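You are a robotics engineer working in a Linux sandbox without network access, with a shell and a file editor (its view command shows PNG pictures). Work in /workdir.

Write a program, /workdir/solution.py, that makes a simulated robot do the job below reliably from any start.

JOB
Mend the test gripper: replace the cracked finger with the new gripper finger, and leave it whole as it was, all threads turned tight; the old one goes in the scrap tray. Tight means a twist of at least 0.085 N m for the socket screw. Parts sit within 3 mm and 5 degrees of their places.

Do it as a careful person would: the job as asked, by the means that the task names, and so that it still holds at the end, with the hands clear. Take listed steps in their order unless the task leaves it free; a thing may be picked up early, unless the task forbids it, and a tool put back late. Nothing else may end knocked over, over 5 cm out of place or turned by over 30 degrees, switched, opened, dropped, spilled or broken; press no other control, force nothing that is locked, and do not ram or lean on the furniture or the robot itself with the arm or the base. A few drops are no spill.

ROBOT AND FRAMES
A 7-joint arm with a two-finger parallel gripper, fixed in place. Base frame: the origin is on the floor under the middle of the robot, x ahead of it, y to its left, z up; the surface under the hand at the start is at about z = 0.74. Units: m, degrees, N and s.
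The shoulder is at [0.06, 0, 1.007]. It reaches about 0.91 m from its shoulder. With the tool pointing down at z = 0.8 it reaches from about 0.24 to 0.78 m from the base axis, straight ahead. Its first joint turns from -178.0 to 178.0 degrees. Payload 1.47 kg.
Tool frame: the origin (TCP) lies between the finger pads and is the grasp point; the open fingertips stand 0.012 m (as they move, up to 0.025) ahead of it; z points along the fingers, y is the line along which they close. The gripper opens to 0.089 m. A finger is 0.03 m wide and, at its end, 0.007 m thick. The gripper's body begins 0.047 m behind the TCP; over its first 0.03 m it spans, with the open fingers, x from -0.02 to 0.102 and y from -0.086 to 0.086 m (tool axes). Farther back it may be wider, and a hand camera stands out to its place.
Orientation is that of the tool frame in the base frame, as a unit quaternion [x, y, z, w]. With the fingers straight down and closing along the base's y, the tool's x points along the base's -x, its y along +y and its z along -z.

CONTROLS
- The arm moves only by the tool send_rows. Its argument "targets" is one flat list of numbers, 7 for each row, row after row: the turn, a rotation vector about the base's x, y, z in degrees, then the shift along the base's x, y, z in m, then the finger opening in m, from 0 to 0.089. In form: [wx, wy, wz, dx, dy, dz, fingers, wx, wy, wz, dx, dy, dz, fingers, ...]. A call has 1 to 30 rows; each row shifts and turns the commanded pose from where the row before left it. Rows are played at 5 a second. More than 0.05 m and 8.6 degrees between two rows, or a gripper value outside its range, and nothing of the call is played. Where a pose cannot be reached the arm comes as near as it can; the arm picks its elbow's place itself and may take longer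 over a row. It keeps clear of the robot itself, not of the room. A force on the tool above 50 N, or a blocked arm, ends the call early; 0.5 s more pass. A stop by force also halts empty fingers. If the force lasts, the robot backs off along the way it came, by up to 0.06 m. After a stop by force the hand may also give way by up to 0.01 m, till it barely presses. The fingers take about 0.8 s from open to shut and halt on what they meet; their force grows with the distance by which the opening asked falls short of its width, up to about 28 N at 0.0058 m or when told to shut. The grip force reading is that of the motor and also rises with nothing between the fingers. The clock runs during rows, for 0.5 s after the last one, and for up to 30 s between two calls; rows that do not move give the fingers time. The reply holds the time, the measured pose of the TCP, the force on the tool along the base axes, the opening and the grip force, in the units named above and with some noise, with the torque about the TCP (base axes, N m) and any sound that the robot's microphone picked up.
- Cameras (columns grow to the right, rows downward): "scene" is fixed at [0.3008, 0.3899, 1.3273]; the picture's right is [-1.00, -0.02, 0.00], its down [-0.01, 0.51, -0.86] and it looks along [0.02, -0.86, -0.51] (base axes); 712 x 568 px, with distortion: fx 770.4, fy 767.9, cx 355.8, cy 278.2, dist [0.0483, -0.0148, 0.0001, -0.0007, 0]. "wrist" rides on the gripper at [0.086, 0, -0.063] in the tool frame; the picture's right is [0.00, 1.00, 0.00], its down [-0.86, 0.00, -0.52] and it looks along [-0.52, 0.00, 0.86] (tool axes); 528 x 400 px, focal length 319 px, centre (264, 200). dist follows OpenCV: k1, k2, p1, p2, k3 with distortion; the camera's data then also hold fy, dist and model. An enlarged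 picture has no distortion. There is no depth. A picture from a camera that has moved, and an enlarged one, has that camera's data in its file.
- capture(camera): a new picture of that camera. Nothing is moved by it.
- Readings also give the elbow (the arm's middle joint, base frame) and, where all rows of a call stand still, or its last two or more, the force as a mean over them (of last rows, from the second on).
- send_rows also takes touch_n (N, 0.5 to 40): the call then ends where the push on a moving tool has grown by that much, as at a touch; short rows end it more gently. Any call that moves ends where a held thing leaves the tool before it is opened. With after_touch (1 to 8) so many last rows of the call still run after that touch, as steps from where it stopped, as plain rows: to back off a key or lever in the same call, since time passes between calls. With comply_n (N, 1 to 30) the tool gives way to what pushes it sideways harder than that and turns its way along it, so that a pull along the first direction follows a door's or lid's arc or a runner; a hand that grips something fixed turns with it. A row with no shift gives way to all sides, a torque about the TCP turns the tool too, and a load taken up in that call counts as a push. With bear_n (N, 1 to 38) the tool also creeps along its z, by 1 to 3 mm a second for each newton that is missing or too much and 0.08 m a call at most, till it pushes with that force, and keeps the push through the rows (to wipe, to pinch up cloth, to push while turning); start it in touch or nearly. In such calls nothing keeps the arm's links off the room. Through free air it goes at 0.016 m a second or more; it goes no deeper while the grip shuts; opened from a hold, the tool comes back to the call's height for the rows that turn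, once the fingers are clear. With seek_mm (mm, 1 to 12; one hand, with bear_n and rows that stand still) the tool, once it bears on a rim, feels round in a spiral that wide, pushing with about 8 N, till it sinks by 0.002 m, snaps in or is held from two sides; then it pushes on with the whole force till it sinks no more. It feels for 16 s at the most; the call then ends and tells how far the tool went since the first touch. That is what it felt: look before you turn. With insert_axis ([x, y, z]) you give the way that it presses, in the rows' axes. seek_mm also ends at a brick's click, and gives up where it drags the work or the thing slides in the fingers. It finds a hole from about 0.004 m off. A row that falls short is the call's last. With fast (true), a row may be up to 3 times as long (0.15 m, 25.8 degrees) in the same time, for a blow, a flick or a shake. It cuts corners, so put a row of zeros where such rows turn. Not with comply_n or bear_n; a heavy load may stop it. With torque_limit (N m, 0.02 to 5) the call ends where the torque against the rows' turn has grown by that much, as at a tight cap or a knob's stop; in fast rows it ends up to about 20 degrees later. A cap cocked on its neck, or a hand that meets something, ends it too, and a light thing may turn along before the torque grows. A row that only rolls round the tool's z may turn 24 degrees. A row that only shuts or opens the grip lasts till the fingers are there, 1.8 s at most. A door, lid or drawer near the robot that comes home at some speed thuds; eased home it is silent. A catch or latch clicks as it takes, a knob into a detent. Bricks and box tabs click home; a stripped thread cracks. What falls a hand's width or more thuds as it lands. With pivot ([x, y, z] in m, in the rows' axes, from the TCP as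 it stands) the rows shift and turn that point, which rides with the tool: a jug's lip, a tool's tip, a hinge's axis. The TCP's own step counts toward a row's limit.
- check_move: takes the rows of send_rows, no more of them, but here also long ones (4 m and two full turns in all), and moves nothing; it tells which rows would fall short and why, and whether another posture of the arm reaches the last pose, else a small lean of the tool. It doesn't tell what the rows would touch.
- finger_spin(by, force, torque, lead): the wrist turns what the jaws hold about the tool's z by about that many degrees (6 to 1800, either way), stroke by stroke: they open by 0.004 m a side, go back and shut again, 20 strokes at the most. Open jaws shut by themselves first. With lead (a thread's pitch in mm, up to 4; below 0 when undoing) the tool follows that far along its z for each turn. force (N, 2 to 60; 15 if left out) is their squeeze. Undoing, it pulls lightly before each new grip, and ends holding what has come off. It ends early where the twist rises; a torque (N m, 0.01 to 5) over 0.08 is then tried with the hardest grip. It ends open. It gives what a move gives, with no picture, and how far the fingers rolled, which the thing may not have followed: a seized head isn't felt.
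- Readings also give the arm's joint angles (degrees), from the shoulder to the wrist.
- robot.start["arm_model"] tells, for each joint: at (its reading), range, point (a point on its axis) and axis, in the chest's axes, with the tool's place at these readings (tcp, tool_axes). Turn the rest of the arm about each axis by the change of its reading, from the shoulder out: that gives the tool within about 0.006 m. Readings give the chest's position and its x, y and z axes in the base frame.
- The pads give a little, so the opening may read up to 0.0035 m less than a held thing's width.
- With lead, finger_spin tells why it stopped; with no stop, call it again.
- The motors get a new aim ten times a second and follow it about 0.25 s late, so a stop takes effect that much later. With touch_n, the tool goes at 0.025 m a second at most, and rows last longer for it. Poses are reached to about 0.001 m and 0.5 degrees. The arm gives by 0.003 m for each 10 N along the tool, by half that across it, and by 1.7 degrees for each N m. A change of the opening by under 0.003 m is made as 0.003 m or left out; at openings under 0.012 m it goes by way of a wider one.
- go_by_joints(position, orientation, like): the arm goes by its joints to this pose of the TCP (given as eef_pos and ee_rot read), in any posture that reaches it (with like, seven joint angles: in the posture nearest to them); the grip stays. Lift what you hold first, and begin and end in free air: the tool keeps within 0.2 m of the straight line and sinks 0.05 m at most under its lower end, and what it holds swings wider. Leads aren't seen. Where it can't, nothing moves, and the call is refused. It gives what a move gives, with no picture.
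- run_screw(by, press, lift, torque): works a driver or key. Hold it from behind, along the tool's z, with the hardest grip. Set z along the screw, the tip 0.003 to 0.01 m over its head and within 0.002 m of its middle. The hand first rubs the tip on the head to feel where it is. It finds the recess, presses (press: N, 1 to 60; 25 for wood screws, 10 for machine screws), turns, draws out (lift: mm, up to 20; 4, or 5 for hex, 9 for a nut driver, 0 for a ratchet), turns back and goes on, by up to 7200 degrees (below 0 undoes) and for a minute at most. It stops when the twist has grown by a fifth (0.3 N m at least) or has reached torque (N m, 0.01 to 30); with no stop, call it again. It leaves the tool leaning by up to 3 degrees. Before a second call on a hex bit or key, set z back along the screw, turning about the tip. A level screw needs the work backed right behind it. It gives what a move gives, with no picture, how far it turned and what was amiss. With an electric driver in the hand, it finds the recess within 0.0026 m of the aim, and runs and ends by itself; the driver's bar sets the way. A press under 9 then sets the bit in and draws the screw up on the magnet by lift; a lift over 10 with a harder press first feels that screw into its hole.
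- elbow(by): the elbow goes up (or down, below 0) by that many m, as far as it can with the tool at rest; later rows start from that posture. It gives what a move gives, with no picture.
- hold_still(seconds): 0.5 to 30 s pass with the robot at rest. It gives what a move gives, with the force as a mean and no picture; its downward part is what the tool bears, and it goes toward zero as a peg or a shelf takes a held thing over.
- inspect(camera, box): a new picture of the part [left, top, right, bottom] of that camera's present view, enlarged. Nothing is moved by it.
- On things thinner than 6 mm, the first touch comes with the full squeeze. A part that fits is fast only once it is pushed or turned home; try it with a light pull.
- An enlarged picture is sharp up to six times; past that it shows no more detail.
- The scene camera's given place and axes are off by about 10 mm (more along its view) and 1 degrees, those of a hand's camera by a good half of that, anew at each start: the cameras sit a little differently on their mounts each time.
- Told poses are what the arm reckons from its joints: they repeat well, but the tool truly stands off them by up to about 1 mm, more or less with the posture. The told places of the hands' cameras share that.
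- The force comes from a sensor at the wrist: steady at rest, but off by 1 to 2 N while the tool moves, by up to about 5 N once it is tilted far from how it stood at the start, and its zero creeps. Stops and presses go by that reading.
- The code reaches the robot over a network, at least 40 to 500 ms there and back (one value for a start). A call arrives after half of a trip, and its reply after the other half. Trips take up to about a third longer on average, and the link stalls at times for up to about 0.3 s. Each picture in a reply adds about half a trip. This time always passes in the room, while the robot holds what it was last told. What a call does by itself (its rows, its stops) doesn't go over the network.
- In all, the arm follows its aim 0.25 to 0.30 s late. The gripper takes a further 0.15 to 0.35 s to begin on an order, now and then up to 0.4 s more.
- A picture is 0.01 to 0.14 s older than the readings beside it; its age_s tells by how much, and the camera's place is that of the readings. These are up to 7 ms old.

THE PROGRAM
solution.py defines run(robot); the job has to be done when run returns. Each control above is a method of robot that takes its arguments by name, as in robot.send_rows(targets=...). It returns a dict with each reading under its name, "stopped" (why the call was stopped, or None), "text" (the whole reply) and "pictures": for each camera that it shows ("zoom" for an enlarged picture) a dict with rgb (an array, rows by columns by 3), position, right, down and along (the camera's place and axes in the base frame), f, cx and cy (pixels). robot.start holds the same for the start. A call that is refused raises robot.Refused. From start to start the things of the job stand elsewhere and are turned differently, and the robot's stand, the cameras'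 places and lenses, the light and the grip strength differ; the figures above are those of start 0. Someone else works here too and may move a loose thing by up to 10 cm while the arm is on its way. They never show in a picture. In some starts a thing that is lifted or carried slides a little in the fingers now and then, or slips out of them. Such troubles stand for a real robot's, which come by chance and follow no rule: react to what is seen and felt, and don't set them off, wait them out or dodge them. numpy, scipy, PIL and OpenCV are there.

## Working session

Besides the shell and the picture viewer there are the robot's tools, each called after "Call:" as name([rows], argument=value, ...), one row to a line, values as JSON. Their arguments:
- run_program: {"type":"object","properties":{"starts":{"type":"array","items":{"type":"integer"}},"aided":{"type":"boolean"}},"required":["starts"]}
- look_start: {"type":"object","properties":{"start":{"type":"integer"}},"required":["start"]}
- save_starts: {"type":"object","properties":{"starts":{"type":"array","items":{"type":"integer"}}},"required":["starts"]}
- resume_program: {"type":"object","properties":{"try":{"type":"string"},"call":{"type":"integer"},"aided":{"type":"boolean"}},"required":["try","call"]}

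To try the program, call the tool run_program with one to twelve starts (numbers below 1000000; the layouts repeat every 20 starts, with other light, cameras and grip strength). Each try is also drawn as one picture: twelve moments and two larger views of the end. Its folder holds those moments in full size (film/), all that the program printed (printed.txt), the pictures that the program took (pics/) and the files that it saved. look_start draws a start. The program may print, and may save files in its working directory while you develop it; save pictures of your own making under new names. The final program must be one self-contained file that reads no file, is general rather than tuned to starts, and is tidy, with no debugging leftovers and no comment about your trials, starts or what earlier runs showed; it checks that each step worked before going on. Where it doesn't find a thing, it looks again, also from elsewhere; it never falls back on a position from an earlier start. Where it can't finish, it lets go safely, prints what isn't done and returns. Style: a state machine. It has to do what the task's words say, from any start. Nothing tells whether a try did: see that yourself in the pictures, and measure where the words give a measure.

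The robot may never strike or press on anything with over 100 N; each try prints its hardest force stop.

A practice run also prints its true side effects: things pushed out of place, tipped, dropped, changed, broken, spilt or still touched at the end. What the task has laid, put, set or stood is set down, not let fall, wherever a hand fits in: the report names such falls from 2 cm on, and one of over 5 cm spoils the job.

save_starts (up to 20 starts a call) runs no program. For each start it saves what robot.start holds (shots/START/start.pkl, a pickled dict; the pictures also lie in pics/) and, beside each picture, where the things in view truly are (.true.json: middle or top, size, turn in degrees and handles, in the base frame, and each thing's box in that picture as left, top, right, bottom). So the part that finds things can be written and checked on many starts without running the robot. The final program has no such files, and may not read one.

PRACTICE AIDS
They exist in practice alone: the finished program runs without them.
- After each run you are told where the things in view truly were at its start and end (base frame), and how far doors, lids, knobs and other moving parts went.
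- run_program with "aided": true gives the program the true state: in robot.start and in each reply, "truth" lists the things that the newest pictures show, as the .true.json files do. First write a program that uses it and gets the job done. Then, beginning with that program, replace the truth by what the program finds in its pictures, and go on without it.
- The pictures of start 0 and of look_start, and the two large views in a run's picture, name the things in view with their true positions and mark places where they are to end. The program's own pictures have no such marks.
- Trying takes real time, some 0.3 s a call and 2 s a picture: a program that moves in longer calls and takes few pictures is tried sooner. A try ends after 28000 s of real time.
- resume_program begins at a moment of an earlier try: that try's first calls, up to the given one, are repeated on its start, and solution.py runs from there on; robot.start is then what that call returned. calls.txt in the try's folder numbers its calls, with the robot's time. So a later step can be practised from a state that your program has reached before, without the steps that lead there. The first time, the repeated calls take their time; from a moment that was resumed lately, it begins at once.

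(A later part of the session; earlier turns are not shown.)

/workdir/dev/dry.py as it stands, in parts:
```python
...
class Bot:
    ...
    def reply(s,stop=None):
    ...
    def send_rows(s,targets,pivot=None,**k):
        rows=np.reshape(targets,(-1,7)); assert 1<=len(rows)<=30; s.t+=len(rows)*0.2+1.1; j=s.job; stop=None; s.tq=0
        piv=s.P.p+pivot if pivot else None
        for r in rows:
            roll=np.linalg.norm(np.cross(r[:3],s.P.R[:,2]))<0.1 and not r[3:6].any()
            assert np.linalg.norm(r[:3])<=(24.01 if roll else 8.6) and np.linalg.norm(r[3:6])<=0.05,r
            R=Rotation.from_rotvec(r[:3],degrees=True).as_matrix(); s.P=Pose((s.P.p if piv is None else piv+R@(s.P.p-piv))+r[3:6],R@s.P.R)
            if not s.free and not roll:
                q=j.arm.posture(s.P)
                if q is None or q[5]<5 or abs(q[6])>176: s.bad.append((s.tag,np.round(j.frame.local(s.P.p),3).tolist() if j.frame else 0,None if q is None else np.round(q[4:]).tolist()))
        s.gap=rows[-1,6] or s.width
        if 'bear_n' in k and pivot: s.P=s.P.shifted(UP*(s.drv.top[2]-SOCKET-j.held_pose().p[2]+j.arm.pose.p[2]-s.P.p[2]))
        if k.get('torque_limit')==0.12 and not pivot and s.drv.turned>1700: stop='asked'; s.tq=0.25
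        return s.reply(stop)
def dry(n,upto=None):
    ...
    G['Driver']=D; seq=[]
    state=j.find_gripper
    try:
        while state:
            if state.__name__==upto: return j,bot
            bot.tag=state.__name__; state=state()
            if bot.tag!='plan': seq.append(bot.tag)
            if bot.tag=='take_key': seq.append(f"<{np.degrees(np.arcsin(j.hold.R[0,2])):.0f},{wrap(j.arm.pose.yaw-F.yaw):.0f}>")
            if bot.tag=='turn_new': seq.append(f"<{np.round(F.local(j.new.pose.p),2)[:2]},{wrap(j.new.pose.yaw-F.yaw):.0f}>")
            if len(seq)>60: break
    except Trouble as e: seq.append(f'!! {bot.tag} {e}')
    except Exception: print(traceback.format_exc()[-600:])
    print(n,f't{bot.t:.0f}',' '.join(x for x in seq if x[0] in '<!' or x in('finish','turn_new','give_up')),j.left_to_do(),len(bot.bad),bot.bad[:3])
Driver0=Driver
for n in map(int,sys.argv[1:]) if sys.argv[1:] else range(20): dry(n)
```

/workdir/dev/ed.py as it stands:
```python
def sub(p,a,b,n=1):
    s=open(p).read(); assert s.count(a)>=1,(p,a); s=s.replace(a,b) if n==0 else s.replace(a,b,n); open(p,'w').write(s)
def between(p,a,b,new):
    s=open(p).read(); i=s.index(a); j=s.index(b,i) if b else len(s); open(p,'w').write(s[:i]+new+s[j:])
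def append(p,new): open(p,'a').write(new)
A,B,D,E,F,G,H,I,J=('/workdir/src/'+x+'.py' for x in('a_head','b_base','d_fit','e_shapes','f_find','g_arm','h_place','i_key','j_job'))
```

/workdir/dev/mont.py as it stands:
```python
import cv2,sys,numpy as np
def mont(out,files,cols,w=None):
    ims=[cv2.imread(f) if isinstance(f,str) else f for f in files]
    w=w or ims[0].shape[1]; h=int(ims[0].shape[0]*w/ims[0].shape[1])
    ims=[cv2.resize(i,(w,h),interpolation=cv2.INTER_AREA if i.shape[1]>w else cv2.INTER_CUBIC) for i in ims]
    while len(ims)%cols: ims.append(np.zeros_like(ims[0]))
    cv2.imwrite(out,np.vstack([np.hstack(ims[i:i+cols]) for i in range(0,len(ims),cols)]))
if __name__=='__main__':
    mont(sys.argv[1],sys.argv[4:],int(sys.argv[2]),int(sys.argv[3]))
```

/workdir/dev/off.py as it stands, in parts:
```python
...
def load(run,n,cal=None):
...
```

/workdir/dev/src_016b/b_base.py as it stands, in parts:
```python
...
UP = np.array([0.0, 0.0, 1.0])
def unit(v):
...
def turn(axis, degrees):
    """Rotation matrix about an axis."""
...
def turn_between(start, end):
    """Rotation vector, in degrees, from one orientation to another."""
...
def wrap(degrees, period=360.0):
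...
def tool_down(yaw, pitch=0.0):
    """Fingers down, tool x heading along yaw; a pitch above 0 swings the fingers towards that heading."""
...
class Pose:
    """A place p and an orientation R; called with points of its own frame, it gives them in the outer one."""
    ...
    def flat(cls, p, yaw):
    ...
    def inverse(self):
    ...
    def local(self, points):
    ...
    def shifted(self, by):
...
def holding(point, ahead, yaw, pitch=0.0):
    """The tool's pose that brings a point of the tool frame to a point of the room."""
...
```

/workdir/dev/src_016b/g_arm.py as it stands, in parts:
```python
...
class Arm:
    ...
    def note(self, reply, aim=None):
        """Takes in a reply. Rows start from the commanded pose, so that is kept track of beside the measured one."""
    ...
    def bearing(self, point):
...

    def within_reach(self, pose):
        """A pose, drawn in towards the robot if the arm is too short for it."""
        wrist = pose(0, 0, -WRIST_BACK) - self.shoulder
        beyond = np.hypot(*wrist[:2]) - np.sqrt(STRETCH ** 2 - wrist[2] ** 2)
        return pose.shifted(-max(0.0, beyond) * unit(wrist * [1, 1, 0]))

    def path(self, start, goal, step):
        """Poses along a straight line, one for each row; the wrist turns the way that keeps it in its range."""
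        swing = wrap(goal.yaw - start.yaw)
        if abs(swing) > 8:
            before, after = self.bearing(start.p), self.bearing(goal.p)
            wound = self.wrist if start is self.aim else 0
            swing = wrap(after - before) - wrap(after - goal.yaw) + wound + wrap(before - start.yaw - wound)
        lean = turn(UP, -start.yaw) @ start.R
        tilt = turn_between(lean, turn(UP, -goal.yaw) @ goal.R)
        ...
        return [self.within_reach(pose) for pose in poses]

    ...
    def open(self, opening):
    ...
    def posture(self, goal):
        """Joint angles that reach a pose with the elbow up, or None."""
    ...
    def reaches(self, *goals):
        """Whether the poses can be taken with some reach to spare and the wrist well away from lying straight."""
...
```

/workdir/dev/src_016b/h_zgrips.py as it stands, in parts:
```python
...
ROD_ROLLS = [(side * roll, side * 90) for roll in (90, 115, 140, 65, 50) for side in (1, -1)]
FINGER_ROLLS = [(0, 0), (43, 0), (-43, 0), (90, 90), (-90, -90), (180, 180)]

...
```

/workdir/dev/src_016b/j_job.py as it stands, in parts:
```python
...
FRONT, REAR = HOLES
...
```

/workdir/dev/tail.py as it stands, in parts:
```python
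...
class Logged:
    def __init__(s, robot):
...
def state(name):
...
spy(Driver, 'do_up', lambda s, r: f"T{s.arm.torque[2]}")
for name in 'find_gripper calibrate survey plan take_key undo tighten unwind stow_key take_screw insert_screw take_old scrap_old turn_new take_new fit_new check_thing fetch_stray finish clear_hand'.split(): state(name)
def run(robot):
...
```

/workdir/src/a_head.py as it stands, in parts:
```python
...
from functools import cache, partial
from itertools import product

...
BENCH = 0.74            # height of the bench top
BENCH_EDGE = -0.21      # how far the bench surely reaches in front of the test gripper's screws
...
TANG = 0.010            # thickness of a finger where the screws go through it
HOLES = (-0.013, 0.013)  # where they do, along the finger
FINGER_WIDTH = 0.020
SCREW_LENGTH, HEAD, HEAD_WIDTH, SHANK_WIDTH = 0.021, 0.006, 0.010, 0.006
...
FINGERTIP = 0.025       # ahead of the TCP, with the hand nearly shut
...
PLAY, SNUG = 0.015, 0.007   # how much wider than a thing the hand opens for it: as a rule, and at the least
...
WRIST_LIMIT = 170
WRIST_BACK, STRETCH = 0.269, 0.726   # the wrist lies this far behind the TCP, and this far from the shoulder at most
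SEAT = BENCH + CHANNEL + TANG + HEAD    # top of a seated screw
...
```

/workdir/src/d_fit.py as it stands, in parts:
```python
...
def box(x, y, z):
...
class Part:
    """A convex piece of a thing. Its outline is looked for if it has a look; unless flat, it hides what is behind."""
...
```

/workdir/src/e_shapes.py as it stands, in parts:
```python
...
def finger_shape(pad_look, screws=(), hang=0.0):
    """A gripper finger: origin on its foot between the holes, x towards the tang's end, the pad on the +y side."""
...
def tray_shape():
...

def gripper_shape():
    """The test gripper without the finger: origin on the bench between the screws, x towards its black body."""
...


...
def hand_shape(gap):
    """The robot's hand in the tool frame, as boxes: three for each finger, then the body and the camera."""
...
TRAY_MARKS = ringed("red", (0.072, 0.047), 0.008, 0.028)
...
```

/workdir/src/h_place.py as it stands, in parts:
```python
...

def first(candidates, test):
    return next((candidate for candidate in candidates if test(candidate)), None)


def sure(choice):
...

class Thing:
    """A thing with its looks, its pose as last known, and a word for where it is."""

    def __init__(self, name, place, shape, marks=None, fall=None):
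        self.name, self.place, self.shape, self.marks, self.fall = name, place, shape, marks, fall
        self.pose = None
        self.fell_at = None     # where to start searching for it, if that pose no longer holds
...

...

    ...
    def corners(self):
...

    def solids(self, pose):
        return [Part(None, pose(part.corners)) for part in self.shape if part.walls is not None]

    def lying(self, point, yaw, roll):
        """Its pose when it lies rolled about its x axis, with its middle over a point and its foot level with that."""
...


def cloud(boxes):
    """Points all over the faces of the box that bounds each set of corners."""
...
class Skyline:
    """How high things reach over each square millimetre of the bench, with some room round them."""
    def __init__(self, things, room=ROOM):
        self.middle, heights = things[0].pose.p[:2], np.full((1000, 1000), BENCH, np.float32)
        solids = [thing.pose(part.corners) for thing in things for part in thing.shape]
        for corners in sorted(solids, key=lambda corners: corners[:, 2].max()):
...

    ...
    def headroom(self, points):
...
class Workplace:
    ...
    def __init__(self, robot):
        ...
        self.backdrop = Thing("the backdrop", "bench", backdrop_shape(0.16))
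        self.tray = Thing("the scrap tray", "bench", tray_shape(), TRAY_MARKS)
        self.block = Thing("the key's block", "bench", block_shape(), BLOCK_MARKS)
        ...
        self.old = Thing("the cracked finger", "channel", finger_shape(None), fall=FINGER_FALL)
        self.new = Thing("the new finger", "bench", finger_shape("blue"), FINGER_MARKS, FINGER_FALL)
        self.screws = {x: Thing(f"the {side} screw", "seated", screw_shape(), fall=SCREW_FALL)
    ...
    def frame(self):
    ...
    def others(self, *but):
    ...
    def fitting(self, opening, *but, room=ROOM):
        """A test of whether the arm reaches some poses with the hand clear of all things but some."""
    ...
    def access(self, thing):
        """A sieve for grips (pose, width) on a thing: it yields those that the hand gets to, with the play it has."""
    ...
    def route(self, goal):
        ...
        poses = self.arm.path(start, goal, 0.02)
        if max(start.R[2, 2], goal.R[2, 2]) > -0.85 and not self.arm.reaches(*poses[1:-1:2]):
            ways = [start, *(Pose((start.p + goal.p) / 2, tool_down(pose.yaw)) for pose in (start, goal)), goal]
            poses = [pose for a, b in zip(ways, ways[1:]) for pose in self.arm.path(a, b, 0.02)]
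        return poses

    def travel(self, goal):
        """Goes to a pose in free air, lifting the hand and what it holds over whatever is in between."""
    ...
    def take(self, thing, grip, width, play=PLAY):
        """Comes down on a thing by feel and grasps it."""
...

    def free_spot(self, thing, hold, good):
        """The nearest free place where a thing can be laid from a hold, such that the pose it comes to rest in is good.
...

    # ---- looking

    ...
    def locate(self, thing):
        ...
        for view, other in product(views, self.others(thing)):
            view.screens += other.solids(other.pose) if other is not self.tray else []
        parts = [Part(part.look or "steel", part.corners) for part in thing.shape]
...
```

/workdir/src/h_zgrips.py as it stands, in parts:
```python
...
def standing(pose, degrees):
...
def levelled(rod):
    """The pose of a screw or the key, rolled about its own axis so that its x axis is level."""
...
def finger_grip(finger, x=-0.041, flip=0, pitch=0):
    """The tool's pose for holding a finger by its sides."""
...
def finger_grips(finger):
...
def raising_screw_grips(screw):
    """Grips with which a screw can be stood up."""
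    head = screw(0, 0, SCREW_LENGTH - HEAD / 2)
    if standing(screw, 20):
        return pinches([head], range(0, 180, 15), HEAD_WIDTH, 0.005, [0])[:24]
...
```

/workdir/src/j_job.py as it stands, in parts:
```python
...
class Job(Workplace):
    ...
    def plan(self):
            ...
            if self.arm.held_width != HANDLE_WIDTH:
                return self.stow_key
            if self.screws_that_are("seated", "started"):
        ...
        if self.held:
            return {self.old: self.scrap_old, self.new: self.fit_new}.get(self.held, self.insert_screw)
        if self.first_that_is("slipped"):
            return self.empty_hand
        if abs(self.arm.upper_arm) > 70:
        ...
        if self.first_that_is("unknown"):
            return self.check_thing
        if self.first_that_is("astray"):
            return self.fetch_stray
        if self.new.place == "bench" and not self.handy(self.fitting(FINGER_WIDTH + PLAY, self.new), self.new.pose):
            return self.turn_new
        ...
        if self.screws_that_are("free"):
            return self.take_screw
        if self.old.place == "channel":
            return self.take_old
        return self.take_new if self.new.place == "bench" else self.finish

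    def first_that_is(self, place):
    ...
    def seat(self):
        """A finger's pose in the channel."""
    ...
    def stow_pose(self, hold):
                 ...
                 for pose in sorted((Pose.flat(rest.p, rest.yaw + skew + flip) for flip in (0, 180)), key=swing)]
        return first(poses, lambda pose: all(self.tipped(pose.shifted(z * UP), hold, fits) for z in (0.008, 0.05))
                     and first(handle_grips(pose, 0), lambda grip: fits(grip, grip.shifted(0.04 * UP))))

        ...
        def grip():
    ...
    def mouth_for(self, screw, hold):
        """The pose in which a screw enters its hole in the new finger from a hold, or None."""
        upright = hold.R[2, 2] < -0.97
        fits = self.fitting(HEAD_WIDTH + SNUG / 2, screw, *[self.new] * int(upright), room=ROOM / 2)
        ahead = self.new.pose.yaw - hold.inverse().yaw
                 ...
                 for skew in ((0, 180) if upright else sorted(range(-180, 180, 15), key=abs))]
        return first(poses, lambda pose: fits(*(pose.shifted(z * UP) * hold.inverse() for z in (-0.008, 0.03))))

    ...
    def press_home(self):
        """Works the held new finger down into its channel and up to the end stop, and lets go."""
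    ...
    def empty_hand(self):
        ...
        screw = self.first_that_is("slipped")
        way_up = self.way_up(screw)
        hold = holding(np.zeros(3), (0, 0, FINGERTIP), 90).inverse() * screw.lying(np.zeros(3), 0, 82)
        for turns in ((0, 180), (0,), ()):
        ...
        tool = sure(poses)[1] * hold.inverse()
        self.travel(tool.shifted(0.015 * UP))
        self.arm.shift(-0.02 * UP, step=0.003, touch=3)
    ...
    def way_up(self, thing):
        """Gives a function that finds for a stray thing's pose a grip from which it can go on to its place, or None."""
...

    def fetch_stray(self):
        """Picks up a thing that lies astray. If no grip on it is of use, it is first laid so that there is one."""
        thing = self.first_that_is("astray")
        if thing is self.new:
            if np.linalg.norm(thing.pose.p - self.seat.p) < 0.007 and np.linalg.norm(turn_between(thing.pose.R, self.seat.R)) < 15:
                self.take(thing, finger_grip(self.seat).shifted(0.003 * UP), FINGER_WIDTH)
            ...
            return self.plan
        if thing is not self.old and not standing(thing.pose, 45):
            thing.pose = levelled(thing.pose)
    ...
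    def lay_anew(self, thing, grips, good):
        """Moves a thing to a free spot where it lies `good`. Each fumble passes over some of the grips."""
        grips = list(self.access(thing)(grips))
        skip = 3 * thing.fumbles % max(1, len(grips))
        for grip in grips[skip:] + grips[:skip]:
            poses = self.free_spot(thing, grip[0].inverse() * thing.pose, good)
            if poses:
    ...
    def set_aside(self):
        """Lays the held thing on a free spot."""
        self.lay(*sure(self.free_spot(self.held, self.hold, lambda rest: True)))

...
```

```bash
cd /workdir; cat > dev/rec.py <<'E'
# recovery planning coverage: rec.py kind count layouts...   kind = slip|screw|key|old|new
src=open('/workdir/dev/dry.py').read().rsplit('for n in',1)[0]; exec(src)
import copy,io,contextlib
from multiprocessing import Pool
kind,count=sys.argv[1],int(sys.argv[2]); FRONT,REAR=HOLES
Bot.hold_still=lambda s,seconds: s.reply()
def settle(j,thing,p,yaw,roll):
    sk=Skyline([t for t in j.others(thing) if t is not j.tray],0); sk.heights[sk.heights<BENCH+0.0061]+=0
    pts=np.concatenate([cloud([q.corners]) if kind!='screw' else q.corners for q in thing.shape if q.walls is not None]); com={'key':[0,0,0.07],'screw':[0,0,0.0125],'slip':[0,0,0.0125]}.get(kind,[-0.04,0,0.009])
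    best=None
    for d in (range(-60,61,3) if kind=='key' else range(-15,16,3) if kind in('old','new') else [0]):
        R=turn(UP,yaw)@(turn([1,0,0],roll+d) if kind not in('old','new') else turn([0,1,0],d)@turn([1,0,0],roll)); P=Pose(p-R@com,R); P=P.shifted(-sk.headroom(P(pts))*UP)
        if best is None or P(com)[2]<best(com)[2]: best=P
    return best,best(com)[2]-BENCH
def one(n):
    rnd=np.random.default_rng(n); out=[]
    with contextlib.redirect_stdout(io.StringIO()): j,bot=dry(n,{'key':'take_screw','screw':'take_screw','slip':'take_screw','old':'take_old','new':'take_new'}[kind])
    thing={'key':j.key,'screw':j.screws[FRONT],'slip':j.screws[FRONT],'old':j.old,'new':j.new}[kind]
    saved=[(t,t.pose,t.place,t.shape) for t in j.things]; P0=bot.P
    for i in range(count):
        for t,pose,place,shape in saved: t.pose,t.place,t.shape=pose,place,shape
        j.held=j.arm.held_width=None; bot.P=P0; j.arm.note(bot.reply()); bot.bad=[]
        if kind in('screw','slip') and i%2: thing=j.screws[REAR]; j.screws[FRONT].place='new finger'; j.screws[FRONT].pose=None; j.new.shape=finger_shape('blue',[FRONT])
        elif kind in('screw','slip'): thing=j.screws[FRONT]
        goal={'key':j.block.pose.p,'old':j.tray.pose.p}.get(kind,j.new.pose.p)
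        while True:
            p=j.frame.p+rnd.uniform(0,1)*(goal-j.frame.p)+rnd.normal(0,0.035,3)*[1,1,0]
            roll={'key':[90],'screw':[82,82,82,180],'slip':[82]}.get(kind,[0,0,90,-90,180]); pose,h=settle(j,thing,p,rnd.uniform(-180,180),rnd.choice(roll))
            if h<{'screw':0.016,'key':0.06}.get(kind,0.03) and j.frame.local(pose(thing.corners))[:,0].min()>-0.23: break
        if kind=='slip':
            bot.P=Pose(p+0.08*UP,tool_down(j.frame.yaw)); bot.gap=bot.width=j.arm.opening=0.0001; j.arm.note(bot.reply()); thing.place='slipped'; thing.fell_at=p
        else: thing.pose,thing.place=pose,'unknown'
        seq=[]; state=j.plan; where=np.round(j.frame.local(pose((thing.corners.min(0)+thing.corners.max(0))/2))*1000).astype(int).tolist(); t0=time.time()
        try:
            while state.__name__ in('plan','check_thing','fetch_stray','stow_key','insert_screw','scrap_old','turn_new','empty_hand') and len(seq)<12:
                bot.tag=state.__name__; state=state()
                if bot.tag=='empty_hand':
                    pose=thing.pose=thing.lying(bot.P.p*[1,1,0]+BENCH*UP+bot.P.R[:,0]*rnd.normal(0,0.008),bot.P.yaw+rnd.choice([90,-90])+rnd.normal(0,10),82); where=np.round(j.frame.local(pose.p)*1000).astype(int).tolist()
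                if bot.tag not in('plan','check_thing'): seq.append(bot.tag[:5])
            res='ok' if len(seq)<12 else 'loop'
        except Trouble as e: res=f'{bot.tag} {e}'
        out.append((res,len(seq),len(bot.bad),f"{n} {where} y{wrap(pose.yaw-j.frame.yaw):.0f} up{np.round(pose.R[2],1).tolist()} {seq} {res} {bot.bad[:1]} {time.time()-t0:.0f}s",time.time()-t0))
    return out
with Pool(2) as pool: R=sum(pool.map(one,list(map(int,sys.argv[3:])) or range(20),1),[])
print(kind,Counter(r[0] for r in R),Counter(r[1] for r in R if r[0]=='ok'),'bad',sum(r[2]>0 for r in R),'tmax %.0f'%max(r[4] for r in R))
for r in [r for r in R if r[0]!='ok' or r[2] or r[4]>30][:int(__import__('os').environ.get('N',14))]: print(r[3][:200])
E
export OMP_NUM_THREADS=1; time timeout 560 python3 dev/rec.py slip 2 0 1 2 3 4 5
```

```text
real	9m20.009s
user	0m0.243s
sys	0m0.039s
```

```bash
cd /workdir; pkill -f rec.py; cat > dev/t21.py <<'E'
src=open('/workdir/dev/dry.py').read().rsplit('for n in',1)[0]; exec(src)
j,bot=dry(int(sys.argv[1]),'take_screw'); FRONT,REAR=HOLES
for x in HOLES:
    s=j.screws[x]; pose=levelled(s.lying(j.frame(-0.1,-0.1,0),0,82))
    if x==REAR: j.new.shape=finger_shape('blue',[FRONT])
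    for g,w in raising_screw_grips(pose):
        hold=g.inverse()*pose; hand=cloud(hand_shape(0.0135)); sk=Skyline(j.others(s),0.002); ahead=j.new.pose.yaw-hold.inverse().yaw
        res=[]
        for skew in range(-180,180,30):
            P=Pose.flat(j.new.pose(x,0,TANG),ahead+skew)*hold.inverse(); res.append(f"{sk.headroom(P(hand))*1000:.0f}{'' if j.arm.reaches(P) else 'x'}")
        t0=time.time(); m=j.mouth_for(s,hold)
        print(x,np.round(hold.p*1000,1),np.round(hold.R[:,2],2),'floor',round((g(cloud(hand_shape(0.025)))[:,2].min()-BENCH)*1000,1),res,m is not None,f'{time.time()-t0:.2f}')
s=j.screws[REAR]; acc=j.access(s)
for y in (-0.08,-0.14,-0.2):
  for x in (-0.17,-0.11,-0.05,0.01):
    r='';t0=time.time()
    for yaw in range(-180,180,30):
        pose=s.lying(j.frame(x,y,0),j.frame.yaw+yaw,82); G=[g for g in raising_screw_grips(pose) if (g[0].inverse()*pose).R[2,2]<0]
        r+='#' if list(acc(G)) else 'r' if any(j.arm.reaches(g[0]) for g in G) else '.'
    print(x,y,r,f'{time.time()-t0:.2f}')
E
timeout 300 python3 dev/t21.py 0
```

```text
-0.013 [-20.8   0.    5.9] [ 0.54 -0.    0.84] floor -0.4 ['-154x', '-154x', '-145', '-151', '-134x', '-134x', '-134x', '-134x', '-134x', '-134x', '-149', '-154x'] False 0.01
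-0.013 [-5.7 -0.  38.2] [-0.29  0.   -0.96] floor -0.4 ['-4', '-4', '-2', '0', '4', '5', '6x', '5x', '4', '0', '-2', '-4'] False 0.02
-0.013 [-22.1   0.    6.8] [ 0.62 -0.    0.79] floor -0.5 ['-149x', '-149x', '-144', '-151', '-129x', '-129x', '-129x', '-129x', '-129x', '-129x', '-129', '-149'] False 0.01
-0.013 [-4.3 -0.  37.7] [-0.37  0.   -0.93] floor -0.5 ['-6', '-6', '-4', '-1', '4', '4', '4x', '4x', '4', '-1', '-4', '-6'] False 0.01
0.013 [-20.8   0.    5.9] [ 0.54 -0.    0.84] floor -0.4 ['-154x', '-154x', '-142', '-134', '-134x', '-134x', '-134x', '-134x', '-134x', '-134x', '-142', '-154'] False 0.01
0.013 [-5.7 -0.  38.2] [-0.29  0.   -0.96] floor -0.4 ['-5', '-5', '8', '10', '9', '10', '10x', '10x', '9', '10', '8', '-5'] True 0.02
0.013 [-22.1   0.    6.8] [ 0.62 -0.    0.79] floor -0.5 ['-149x', '-149x', '-133', '-129', '-129x', '-129x', '-129x', '-129x', '-129x', '-129x', '-129', '-149'] False 0.01
0.013 [-4.3 -0.  37.7] [-0.37  0.   -0.93] floor -0.5 ['-7', '-7', '-0', '9', '8', '9', '9x', '9x', '8', '9', '6', '-7'] True 0.02
-0.17 -0.08 ....rrrr.rrr 0.08
-0.11 -0.08 .....r##.#rr 0.10
-0.05 -0.08 .....##...rr 0.12
0.01 -0.08 .....#r....r 0.13
-0.17 -0.14 ....####.##r 0.19
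-0.11 -0.14 ....###..##r 0.17
-0.05 -0.14 .....##...rr 0.14
0.01 -0.14 .....#.....r 0.15
-0.17 -0.2 ....#rr..### 0.20
-0.11 -0.2 ....#r....## 0.19
-0.05 -0.2 ....#r....r# 0.15
0.01 -0.2 ....#r.....r 0.15
```

```bash
cd /workdir; cat > /tmp/e7.py <<'E'
exec(open('/workdir/dev/ed.py').read())
Z='/workdir/src/h_zgrips.py'
sub(A,"from itertools import product","from itertools import islice, product")
between(H,"    def free_spot(self","    # ---- looking",'''    def free_spots(self, thing, good=lambda rest: True):
        """Some free places nearby where a thing would lie `good`, each as (point, heading, roll)."""
        def free(rest):
            ground = rest(body) * [1, 1, 0] + (BENCH + 0.001) * UP
            return self.frame.local(ground)[:, 0].min() > BENCH_EDGE and skyline.headroom(ground) > 0 and good(rest)

        skyline, fall = Skyline(self.others(thing)), thing.fall
        body = cloud([np.r_[thing.corners - fall.margin, thing.corners + fall.margin]])
        near = self.arm.pose.p if thing.place in ("hand", "slipped") else thing.pose.p
        points = [self.frame(x, y, 0) for x in np.arange(-0.17, 0.11, 0.03) for y in np.arange(-0.23, 0.2, 0.03)]
        spots = product(sorted(points, key=lambda point: np.linalg.norm(point - near)),
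                        self.frame.yaw + np.arange(-180, 180, 30), {rest for _, rest in fall.layings})
        return list(islice((spot for spot in spots if free(thing.lying(*spot))), 100))

    def laying(self, thing, hold, spots):
        """A thing's poses when let go and at rest, on the first of some spots where a hold allows that, or None."""
        fits, hand = self.fitting(FINGER_WIDTH + PLAY, thing), np.concatenate(hand_shape(0.02))
        for roll, rest_roll in thing.fall.layings:
            if (thing.lying(0.004 * UP, 0, roll) * hold.inverse())(hand)[:, 2].min() > 0:
                for point, yaw, _ in (spot for spot in spots if spot[2] == rest_roll):
                    pose = thing.lying(point, yaw, roll)
                    if fits(*(pose.shifted(z * UP) * hold.inverse() for z in (0.004, 0.04))):
                        return pose, thing.lying(point, yaw, rest_roll)
        return None

''')
sub(J,"""        grips = list(self.access(thing)(grips))
""","""        grips, spots = list(self.access(thing)(grips)), self.free_spots(thing, good)
""")
sub(J,"poses = self.free_spot(thing, grip[0].inverse() * thing.pose, good)","poses = self.laying(thing, grip[0].inverse() * thing.pose, spots)")
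sub(J,"self.free_spot(self.held, self.hold, lambda rest: True)","self.laying(self.held, self.hold, self.free_spots(self.held))")
between(J,"        way_up = self.way_up(screw)\n        hold = holding","        self.travel(tool.shifted(0.015",'''        way_up, fits = self.way_up(screw), self.fitting(HEAD_WIDTH + SNUG, screw)
        spots = self.free_spots(screw, way_up)
        spots.sort(key=lambda spot: not way_up(screw.lying(*spot[:2], -spot[2])))
        tool = sure(first((holding(point, (0, 0, FINGERTIP), yaw + side) for point, yaw, _ in spots for side in (90, -90)), fits))
''')
sub(J,"hold.R[2, 2] < -0.97","hold.R[2, 2] < -0.999",0)
sub(J,"for z in (-0.008, 0.03))))","for z in (-0.007, 0.03))))")
sub(J,"self.fitting(HEAD_WIDTH + SNUG / 2, screw,","self.fitting(HEAD_WIDTH, screw,")
sub(Z,"""    head = screw(0, 0, SCREW_LENGTH - HEAD / 2)
    if standing(screw, 20):""","""    head = screw(0, 0, SCREW_LENGTH - HEAD / 4)
    if standing(screw, 20):""")
E
python3 /tmp/e7.py; export OMP_NUM_THREADS=1; time timeout 400 python3 dev/rec.py slip 2 0 1 2 3 4 5
```

```text
slip Counter({'ok': 12}) Counter({3: 10, 4: 2}) bad 2 tmax 30
0 [-132, -138, 3] y-72 up[0.0, 1.0, 0.1] ['empty', 'fetch', 'fetch', 'inser'] ok [] 30s
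4 [-96, -195, 3] y-75 up[0.0, 1.0, 0.1] ['empty', 'fetch', 'fetch', 'inser'] ok [('check_thing', [-0.033, -0.219, 0.189], None)] 30s
5 [-170, -52, 3] y2 up[0.0, 1.0, 0.1] ['empty', 'fetch', 'inser'] ok [('check_thing', [-0.099, -0.244, 0.123], [29.0, 4.0, -33.0])] 10s
real	1m35.255s
user	2m47.885s
sys	0m0.216s
```

```bash
cd /workdir; export OMP_NUM_THREADS=1; (time N=25 timeout 570 python3 dev/rec.py slip 2 6 7 8 9 10 11 12 13 14 15 16 17 18 19) 2>&1
```

```text
slip Counter({'ok': 28}) Counter({3: 18, 4: 10}) bad 0 tmax 34
12 [-168, -134, 3] y-171 up[0.0, 1.0, 0.1] ['empty', 'fetch', 'fetch', 'inser'] ok [] 34s

real	3m45.579s
user	7m10.576s
sys	0m0.417s
```

```bash
cd /workdir; export OMP_NUM_THREADS=1; (time N=25 timeout 570 python3 dev/rec.py screw 5 0 1 2 3 4 5 6 7 8 9) 2>&1
```

```text
screw Counter({'ok': 47, 'fetch_stray the hand cannot get at the rear screw': 2, 'fetch_stray the hand cannot get at the front screw': 1}) Counter({3: 43, 2: 4}) bad 7 tmax 15
3 [-60, -17, 10] y-55 up[0.0, 1.0, 0.1] [] fetch_stray the hand cannot get at the rear screw [] 6s
4 [-85, -151, 4] y84 up[0.0, 1.0, 0.1] [] fetch_stray the hand cannot get at the front screw [] 14s
4 [12, -198, 4] y-170 up[0.0, 1.0, 0.1] ['fetch', 'fetch', 'inser'] ok [('check_thing', [-0.033, -0.219, 0.189], None)] 15s
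4 [-24, -73, 4] y-2 up[0.0, 1.0, 0.1] ['fetch', 'inser'] ok [('check_thing', [-0.036, -0.215, 0.156], None)] 0s
4 [-67, -98, 4] y45 up[0.0, 1.0, 0.1] ['fetch', 'fetch', 'inser'] ok [('check_thing', [-0.033, -0.219, 0.189], None)] 15s
4 [-46, -87, 4] y108 up[0.0, 1.0, 0.1] ['fetch', 'fetch', 'inser'] ok [('check_thing', [-0.036, -0.215, 0.156], None)] 15s
5 [-79, -177, 4] y154 up[0.0, 1.0, 0.1] ['fetch', 'fetch', 'inser'] ok [('fetch_stray', [-0.091, -0.159, 0.049], [26.0, 3.0, -30.0])] 9s
5 [-21, -62, 4] y10 up[0.0, 1.0, 0.1] ['fetch', 'fetch', 'inser'] ok [('check_thing', [-0.099, -0.244, 0.123], [29.0, 4.0, -33.0])] 9s
5 [-46, -197, 4] y-143 up[0.0, 1.0, 0.1] ['fetch', 'fetch', 'inser'] ok [('check_thing', [-0.099, -0.244, 0.123], [29.0, 4.0, -33.0])] 9s
8 [-1, -26, 10] y-93 up[0.0, 1.0, 0.1] [] fetch_stray the hand cannot get at the rear screw [] 7s

real	3m34.099s
user	6m55.137s
sys	0m0.584s
```

```bash
cd /workdir; export OMP_NUM_THREADS=1; (time N=25 timeout 570 python3 dev/rec.py key 4 0 1 2 3 4 5 6 7 8 9) 2>&1
```

```text
key Counter({'ok': 38, 'stow_key the hand cannot get there': 2}) Counter({3: 21, 2: 13, 5: 4}) bad 3 tmax 33
1 [23, -34, 39] y100 up[0.0, 0.8, 0.6] ['fetch', 'fetch', 'stow_'] ok [] 32s
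1 [10, -72, 38] y-176 up[0.0, 0.9, -0.5] ['fetch', 'fetch', 'stow_'] ok [] 33s
2 [-14, -24, 39] y-9 up[0.0, 0.8, -0.6] ['fetch', 'fetch', 'stow_'] ok [('stow_key', [0.05, -0.211, 0.096], None)] 15s
2 [16, -83, 26] y-73 up[0.0, 0.9, 0.4] ['fetch', 'fetch', 'stow_'] ok [('stow_key', [0.05, -0.211, 0.096], None)] 15s
2 [23, -145, 38] y-158 up[0.0, 1.0, 0.1] ['fetch', 'stow_'] ok [('stow_key', [0.047, -0.213, 0.093], None)] 1s
4 [80, -93, 42] y84 up[0.0, 0.7, -0.7] ['fetch', 'fetch', 'stow_', 'fetch', 'stow_'] ok [] 32s
4 [175, -92, 33] y-141 up[0.0, 0.9, 0.4] ['fetch', 'fetch'] stow_key the hand cannot get there [] 33s
9 [125, -153, 53] y-68 up[0.0, 1.0, -0.3] ['fetch'] stow_key the hand cannot get there [] 0s

real	3m29.877s
user	6m23.114s
sys	0m0.689s
```

```bash
cd /workdir; export OMP_NUM_THREADS=1; python3 - <<'E'
import re
s=open('/workdir/dev/dry.py').read()
s=s.replace("None if q is None else np.round(q[4:]).tolist()))","None if q is None else np.round(q[4:]).tolist(),'yaw',round(wrap(s.P.yaw-j.arm.bearing(s.P.p))),'z',np.round(s.P.R[:,2]@turn(UP,j.arm.bearing(s.P.p)),2).tolist(),'r',round(np.hypot(*(s.P.p-j.arm.shoulder)[:2]),3),'w',round(np.linalg.norm(s.P(0,0,-WRIST_BACK)-j.arm.shoulder),3),len(s.bad)))")
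open('/workdir/dev/dry.py','w').write(s)
s=open('/workdir/dev/rec.py').read()
s=s.replace("{bot.bad[:1]}","{bot.bad[:1]} nbad {len(bot.bad)}").replace("r[3][:200]","r[3][:260]").replace("except Trouble as e: res=f'{bot.tag} {e}'","except Trouble as e: res=f'{bot.tag} {e} '+str([f.name+str(f.lineno) for f in traceback.extract_tb(e.__traceback__)][1:-1])")
open('/workdir/dev/rec.py','w').write(s)
E
(N=25 timeout 570 python3 dev/rec.py key 4 2 4 9; timeout 300 python3 dev/rec.py screw 3 4 5) 2>&1; python3 -c "
exec(open('/workdir/dev/off.py').read())
st=pickle.load(open('/workdir/shots/0/start.pkl','rb')); print(st['arm_model']['range'])"
```

```text
key Counter({'ok': 10, "stow_key the hand cannot get there ['stow_key234', '<genexpr>234', 'over217']": 2}) Counter({3: 5, 2: 3, 5: 2}) bad 3 tmax 31
2 [-14, -24, 39] y-9 up[0.0, 0.8, -0.6] ['fetch', 'fetch', 'stow_'] ok [('stow_key', [0.05, -0.211, 0.096], None, 'yaw', -32, 'z', [-0.5, 0.41, -0.76], 'r', np.float64(0.582), 'w', np.float64(0.726), 0)] nbad 10 15s
2 [16, -83, 26] y-73 up[0.0, 0.9, 0.4] ['fetch', 'fetch', 'stow_'] ok [('stow_key', [0.05, -0.211, 0.096], None, 'yaw', -32, 'z', [-0.5, 0.41, -0.76], 'r', np.float64(0.582), 'w', np.float64(0.726), 0)] nbad 10 15s
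2 [23, -145, 38] y-158 up[0.0, 1.0, 0.1] ['fetch', 'stow_'] ok [('stow_key', [0.047, -0.213, 0.093], None, 'yaw', -28, 'z', [-0.5, 0.46, -0.73], 'r', np.float64(0.58), 'w', np.float64(0.726), 0)] nbad 11 1s
4 [80, -93, 42] y84 up[0.0, 0.7, -0.7] ['fetch', 'fetch', 'stow_', 'fetch', 'stow_'] ok [] nbad 0 31s
4 [175, -92, 33] y-141 up[0.0, 0.9, 0.4] ['fetch', 'fetch'] stow_key the hand cannot get there ['stow_key234', '<genexpr>234', 'over217'] [] nbad 0 31s
9 [125, -153, 53] y-68 up[0.0, 1.0, -0.3] ['fetch'] stow_key the hand cannot get there ['stow_key234', '<genexpr>234', 'over217'] [] nbad 0 0s
screw Counter({'ok': 5, "fetch_stray the hand cannot get at the front screw ['fetch_stray455']": 1}) Counter({3: 4, 2: 1}) bad 4 tmax 13
4 [-85, -151, 4] y84 up[0.0, 1.0, 0.1] [] fetch_stray the hand cannot get at the front screw ['fetch_stray455'] [] nbad 0 13s
4 [12, -198, 4] y-170 up[0.0, 1.0, 0.1] ['fetch', 'fetch', 'inser'] ok [('check_thing', [-0.033, -0.219, 0.189], None, 'yaw', -11, 'z', [-0.29, 0.06, -0.96], 'r', np.float64(0.626), 'w', np.float64(0.726), 0)] nbad 1 13s
4 [-24, -73, 4] y-2 up[0.0, 1.0, 0.1] ['fetch', 'inser'] ok [('check_thing', [-0.036, -0.215, 0.156], None, 'yaw', -26, 'z', [-0.34, 0.17, -0.93], 'r', np.float64(0.621), 'w', np.float64(0.726), 0)] nbad 6 0s
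5 [-79, -177, 4] y154 up[0.0, 1.0, 0.1] ['fetch', 'fetch', 'inser'] ok [('fetch_stray', [-0.091, -0.159, 0.049], [26.0, 3.0, -30.0], 'yaw', 7, 'z', [0.34, 0.04, -0.94], 'r', np.float64(0.461), 'w', np.float64(0.372), 0)] nbad 3 8s
5 [-21, -62, 4] y10 up[0.0, 1.0, 0.1] ['fetch', 'fetch', 'inser'] ok [('check_thing', [-0.099, -0.244, 0.123], [29.0, 4.0, -33.0], 'yaw', 8, 'z', [0.47, 0.06, -0.88], 'r', np.float64(0.485), 'w', np.float64(0.37), 0)] nbad 2 8s
[[-175.0, 175.0], [-116.0, 118.0], [-175.0, 175.0], [-3.0, 181.0], [-175.0, 175.0], [-95.0, 178.0], [-175.0, 175.0]]
```

```bash
cd /workdir; cat > /tmp/e8.py <<'E'
exec(open('/workdir/dev/ed.py').read())
sub(A,"0.269, 0.726","0.269, 0.722")
between(H,"        if max(start.R[2, 2], goal.R[2, 2]) > -0.85","        return poses\n",'''        if max(start.R[2, 2], goal.R[2, 2]) > -0.97 and not self.arm.reaches(*poses[1:-1:2]):
            ways = [start, *(Pose(pose.p, tool_down(pose.yaw)) for pose in (start, goal)), goal]
            poses = [pose for a, b in zip(ways, ways[1:]) for pose in self.arm.path(a, b, 0.02)]
''')
sub(J,"for z in (0.008, 0.05))\n                     and first(handle","for z in (0.002, 0.016, 0.037, 0.045))\n                     and first(handle")
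E
python3 /tmp/e8.py; export OMP_NUM_THREADS=1; (N=25 timeout 400 python3 dev/rec.py key 4 1 2 4 9; timeout 170 python3 dev/rec.py screw 3 4 5) 2>&1
```

```text
key Counter({'ok': 16}) Counter({3: 9, 2: 5, 5: 2}) bad 3 tmax 45
1 [23, -34, 39] y100 up[0.0, 0.8, 0.6] ['fetch', 'fetch', 'stow_'] ok [] nbad 0 37s
1 [10, -72, 38] y-176 up[0.0, 0.9, -0.5] ['fetch', 'fetch', 'stow_'] ok [] nbad 0 38s
2 [-14, -24, 39] y-9 up[0.0, 0.8, -0.6] ['fetch', 'fetch', 'stow_'] ok [('check_thing', [0.042, -0.212, 0.128], None, 'yaw', -32, 'z', [-0.5, 0.41, -0.76], 'r', np.float64(0.575), 'w', np.float64(0.722), 0)] nbad 9 17s
2 [16, -83, 26] y-73 up[0.0, 0.9, 0.4] ['fetch', 'fetch', 'stow_'] ok [('check_thing', [0.042, -0.212, 0.128], None, 'yaw', -32, 'z', [-0.5, 0.41, -0.76], 'r', np.float64(0.575), 'w', np.float64(0.722), 0)] nbad 9 17s
2 [23, -145, 38] y-158 up[0.0, 1.0, 0.1] ['fetch', 'stow_'] ok [('check_thing', [0.039, -0.214, 0.123], None, 'yaw', -27, 'z', [-0.51, 0.46, -0.73], 'r', np.float64(0.573), 'w', np.float64(0.722), 0)] nbad 9 1s
4 [80, -93, 42] y84 up[0.0, 0.7, -0.7] ['fetch', 'fetch', 'stow_', 'fetch', 'stow_'] ok [] nbad 0 44s
4 [20, -55, 9] y61 up[0.0, 1.0, 0.0] ['fetch', 'fetch', 'stow_', 'fetch', 'stow_'] ok [] nbad 0 43s
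4 [175, -92, 33] y-141 up[0.0, 0.9, 0.4] ['fetch', 'fetch', 'stow_'] ok [] nbad 0 45s
screw Counter({'ok': 5, "fetch_stray the hand cannot get at the front screw ['fetch_stray455']": 1}) Counter({3: 4, 2: 1}) bad 0 tmax 14
4 [-85, -151, 4] y84 up[0.0, 1.0, 0.1] [] fetch_stray the hand cannot get at the front screw ['fetch_stray455'] [] nbad 0 14s
```

```bash
cd /workdir; export OMP_NUM_THREADS=1; (N=12 timeout 280 python3 dev/rec.py old 3 0 1 2 3 4 5 6 7; N=12 timeout 290 python3 dev/rec.py new 3 0 1 2 3 4 5 6 7) 2>&1
```

```text
old Counter({"fetch_stray the hand cannot get at the cracked finger ['fetch_stray455']": 16, 'ok': 8}) Counter({2: 7, 0: 1}) bad 0 tmax 94
0 [-35, 143, 14] y158 up[-0.1, -1.0, 0.0] [] fetch_stray the hand cannot get at the cracked finger ['fetch_stray455'] [] nbad 0 2s
0 [27, 133, 12] y159 up[-0.2, 0.0, -1.0] [] fetch_stray the hand cannot get at the cracked finger ['fetch_stray455'] [] nbad 0 2s
1 [-2, 148, 12] y1 up[0.0, 1.0, 0.0] [] fetch_stray the hand cannot get at the cracked finger ['fetch_stray455'] [] nbad 0 2s
1 [-20, 107, 16] y-169 up[0.0, 0.0, 1.0] [] fetch_stray the hand cannot get at the cracked finger ['fetch_stray455'] [] nbad 0 2s
1 [-36, 177, 10] y32 up[0.0, 0.0, 1.0] [] fetch_stray the hand cannot get at the cracked finger ['fetch_stray455'] [] nbad 0 41s
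2 [-33, 144, 18] y-55 up[0.0, 1.0, 0.0] [] fetch_stray the hand cannot get at the cracked finger ['fetch_stray455'] [] nbad 0 2s
2 [-3, 174, 12] y-11 up[0.0, 1.0, 0.0] [] fetch_stray the hand cannot get at the cracked finger ['fetch_stray455'] [] nbad 0 94s
3 [10, 178, 10] y-71 up[0.0, 0.0, 1.0] [] fetch_stray the hand cannot get at the cracked finger ['fetch_stray455'] [] nbad 0 3s
3 [16, 188, 10] y-83 up[0.0, 0.0, -1.0] [] fetch_stray the hand cannot get at the cracked finger ['fetch_stray455'] [] nbad 0 2s
3 [-21, 199, 11] y81 up[-0.1, -1.0, 0.0] [] fetch_stray the hand cannot get at the cracked finger ['fetch_stray455'] [] nbad 0 36s
5 [-59, 190, 10] y154 up[0.0, 0.0, 1.0] [] fetch_stray the hand cannot get at the cracked finger ['fetch_stray455'] [] nbad 0 3s
6 [-35, 229, 12] y-150 up[0.0, 1.0, 0.0] [] fetch_stray the hand cannot get at the cracked finger ['fetch_stray455'] [] nbad 0 41s
new Counter({"fetch_stray the hand cannot get at the new finger ['fetch_stray443']": 13, 'ok': 11}) Counter({1: 8, 0: 3}) bad 1 tmax 2
0 [-153, -2, 17] y158 up[-0.2, -1.0, 0.0] [] fetch_stray the hand cannot get at the new finger ['fetch_stray443'] [] nbad 0 1s
0 [-130, 21, 11] y-90 up[0.0, 0.0, -1.0] [] fetch_stray the hand cannot get at the new finger ['fetch_stray443'] [] nbad 0 1s
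1 [-42, -106, 25] y-158 up[-0.3, 0.0, -1.0] [] fetch_stray the hand cannot get at the new finger ['fetch_stray443'] [] nbad 0 1s
1 [-66, -149, 12] y1 up[0.0, 1.0, 0.0] [] fetch_stray the hand cannot get at the new finger ['fetch_stray443'] [] nbad 0 2s
1 [-62, -59, 15] y-107 up[-0.1, 0.0, -1.0] [] fetch_stray the hand cannot get at the new finger ['fetch_stray443'] [] nbad 0 2s
2 [-58, -39, 22] y-9 up[-0.1, 0.0, -1.0] [] fetch_stray the hand cannot get at the new finger ['fetch_stray443'] [] nbad 0 2s
2 [2, -39, 16] y-23 up[-0.1, -1.0, 0.0] [] fetch_stray the hand cannot get at the new finger ['fetch_stray443'] [] nbad 0 1s
2 [-46, -36, 21] y3 up[-0.1, 0.0, -1.0] [] fetch_stray the hand cannot get at the new finger ['fetch_stray443'] [] nbad 0 1s
3 [-99, -60, 23] y-84 up[-0.2, 1.0, 0.0] [] fetch_stray the hand cannot get at the new finger ['fetch_stray443'] [] nbad 0 2s
5 [-79, -250, 11] y-44 up[0.0, 0.0, -1.0] [] fetch_stray the hand cannot get at the new finger ['fetch_stray443'] [('check_thing', [-0.154, -0.237, 0.092], [48.0, 4.0, -54.0], 'yaw', 12, 'z', [0.42, 0.09, -0.9], 'r', np.float64(0.433), 'w', np.float64(0.327), 
6 [-129, -134, 12] y-150 up[0.0, 1.0, 0.0] [] fetch_stray the hand cannot get at the new finger ['fetch_stray443'] [] nbad 0 2s
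7 [-72, -205, 11] y-77 up[0.0, 0.0, -1.0] [] fetch_stray the hand cannot get at the new finger ['fetch_stray443'] [] nbad 0 1s
```

```bash
cd /workdir; export OMP_NUM_THREADS=1; python3 dev/dry.py 2>&1 | cut -c1-220
```

```text
0 t762 <-0,12> <-0,12> finish [] 0 []
1 t755 <10,-7> <10,-7> finish [] 0 []
2 t784 turn_new <[-0.14 -0.15],-90> <0,31> <-0,31> finish [] 0 []
3 t738 <0,11> <0,11> finish [] 0 []
4 t739 <15,0> <15,0> finish [] 0 []
5 t788 turn_new <[-0.05 -0.25],-30> <0,4> <0,4> finish [] 0 []
6 t804 turn_new <[-0.12 -0.17],-180> <-0,10> <0,10> finish [] 0 []
7 t750 <0,18> <0,18> finish [] 0 []
8 t752 <0,-10> <0,-10> finish [] 0 []
9 t746 <10,0> <10,0> finish [] 0 []
10 t758 <0,0> <0,0> finish [] 0 []
11 t752 <0,10> <-0,10> finish [] 0 []
12 t794 turn_new <[-0.14  0.  ],-90> <-0,-0> <-0,0> finish [] 0 []
13 t738 <0,5> <0,5> finish [] 0 []
14 t749 <0,22> <-0,22> finish [] 0 []
15 t780 turn_new <[-0.16 -0.2 ],-120> <0,-3> <0,-3> finish [] 0 []
16 t744 <0,-4> <0,-4> finish [] 0 []
17 t756 <0,-1> <-0,-1> finish [] 0 []
18 t785 turn_new <[-0.07 -0.2 ],-120> <-0,12> <0,12> finish [] 0 []
19 t768 <10,0> <10,0> finish [] 0 []
```

```bash
cd /workdir; cat > /tmp/e9.py <<'E'
exec(open('/workdir/dev/ed.py').read())
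Z='/workdir/src/h_zgrips.py'
between(G,"    def within_reach(self, pose):","    def path(",'''    def within_reach(self, pose):
        """A pose, drawn in towards the robot if the arm is too short for it."""
        wrist = pose(0, 0, -WRIST_BACK) - self.shoulder
        outward, beyond = unit(wrist * [1, 1, 0]), np.hypot(*wrist[:2]) - np.sqrt(STRETCH ** 2 - wrist[2] ** 2)
        if beyond < -0.04:
            return pose
        nearer = (pose.shifted(-by * outward) for by in max(0.0, beyond) + np.arange(0, 0.05, 0.004))
        return first(nearer, lambda pose: self.posture(pose.shifted(0.002 * outward)) is not None) or pose

''')
s=open(H).read(); i=s.index("def first(candidates"); k=s.index("class Thing:"); block=s[i:k]; open(H,'w').write(s[:i]+s[k:])
append(A,"\n\n"+block.rstrip('\n')+"\n")
sub(E,'''def gripper_shape():''','''def tray_bulk():
    """The tray's floor and its four walls."""
    walls = [box(side * np.array([0.070, 0.074]), (-0.049, 0.049), (0, 0.027)) for side in (1, -1)]
    walls += [box((-0.074, 0.074), side * np.array([0.045, 0.049]), (0, 0.027)) for side in (1, -1)]
    return [Part(None, corners) for corners in walls + [box((-0.074, 0.074), (-0.049, 0.049), (0, 0.003))]]


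def gripper_shape():''')
sub(H,"""    def __init__(self, name, place, shape, marks=None, fall=None):
        self.name, self.place, self.shape, self.marks, self.fall = name, place, shape, marks, fall
""","""    def __init__(self, name, place, shape, marks=None, fall=None, bulk=None):
        self.name, self.place, self.shape, self.marks, self.fall = name, place, shape, marks, fall
        self.bulk = bulk        # the room that it takes up, if that is less than its shape shows
""")
sub(H,"for part in self.shape if part.walls is not None]","for part in self.bulk or self.shape if part.walls is not None]")
sub(H,"for thing in things for part in thing.shape]","for thing in things for part in thing.bulk or thing.shape]")
sub(H,"tray_shape(), TRAY_MARKS)","tray_shape(), TRAY_MARKS, bulk=tray_bulk())")
sub(H,"view.screens += other.solids(other.pose) if other is not self.tray else []","view.screens += other.solids(other.pose)")
sub(H,"""    def laying(self, thing, hold, spots):""","""    def laying(self, thing, hold, width, spots):""")
sub(H,"fits, hand = self.fitting(FINGER_WIDTH + PLAY, thing), np.concatenate(hand_shape(0.02))","fits, hand = self.fitting(width + SNUG, thing), np.concatenate(hand_shape(width))")
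sub(J,"self.laying(thing, grip[0].inverse() * thing.pose, spots)","self.laying(thing, grip[0].inverse() * thing.pose, grip[1], spots)")
sub(J,"self.laying(self.held, self.hold, self.free_spots(self.held))","self.laying(self.held, self.hold, self.arm.held_width, self.free_spots(self.held))")
sub(E,"[(0, 0), (43, 0), (-43, 0), (90, 90), (-90, -90), (180, 180)]","[(0, 0), (43, 0), (-43, 0), (90, 90), (-90, -90), (133, 90), (-133, -90), (180, 180)]")
between(J,"        if thing is self.new:\n            if np.linalg","        if thing is not self.old and not","")
sub(J,"""            return self.fetch_stray
""","""            return self.fetch_new if self.first_that_is("astray") is self.new else self.fetch_stray
""")
sub(J,"    def fetch_stray(self):",'''    def fetch_new(self):
        """Presses the new finger home if it is nearly in its channel, else lays it on the bench, more nearly upright."""
        new, fits = self.new, self.fitting(FINGER_WIDTH + PLAY, self.new)
        if np.linalg.norm(new.pose.p - self.seat.p) < 0.007 and np.linalg.norm(turn_between(new.pose.R, self.seat.R)) < 15:
            self.take(new, finger_grip(self.seat).shifted(0.003 * UP), FINGER_WIDTH)
            self.press_home()
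        elif standing(new.pose, 135):
            self.lay_anew(new, finger_grips(new.pose), partial(self.handy, fits))
        else:
            self.lay_anew(new, finger_grips(new.pose), lambda rest: standing(rest, 135) and fits(finger_grip(rest)))
        return self.plan

    def fetch_stray(self):''')
s=open('/workdir/dev/rec.py').read()
s=s.replace("[t for t in j.others(thing) if t is not j.tray],0)","j.others(thing),0)").replace("'turn_new','empty_hand')","'turn_new','empty_hand','fetch_new')")
open('/workdir/dev/rec.py','w').write(s)
s=open('/workdir/dev/tail.py').read()
s=s.replace("check_thing fetch_stray finish","check_thing fetch_stray fetch_new empty_hand finish"); open('/workdir/dev/tail.py','w').write(s)
E
python3 /tmp/e9.py; export OMP_NUM_THREADS=1; (N=12 timeout 280 python3 dev/rec.py old 3 0 1 2 3 4 5 6 7; N=12 timeout 290 python3 dev/rec.py new 3 0 1 2 3 4 5 6 7) 2>&1
```

```text
new Counter({'ok': 23, "fetch_new the hand cannot get at the new finger ['fetch_new442']": 1}) Counter({1: 12, 2: 8, 0: 3}) bad 1 tmax 3
2 [2, -39, 16] y-23 up[-0.1, -1.0, 0.0] [] fetch_new the hand cannot get at the new finger ['fetch_new442'] [] nbad 0 2s
5 [-79, -250, 11] y-44 up[0.0, 0.0, -1.0] ['fetch', 'fetch'] ok [('check_thing', [-0.154, -0.237, 0.092], [48.0, 4.0, -54.0], 'yaw', 12, 'z', [0.42, 0.09, -0.9], 'r', np.float64(0.433), 'w', np.float64(0.327), 0)] nbad 12 3s
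```

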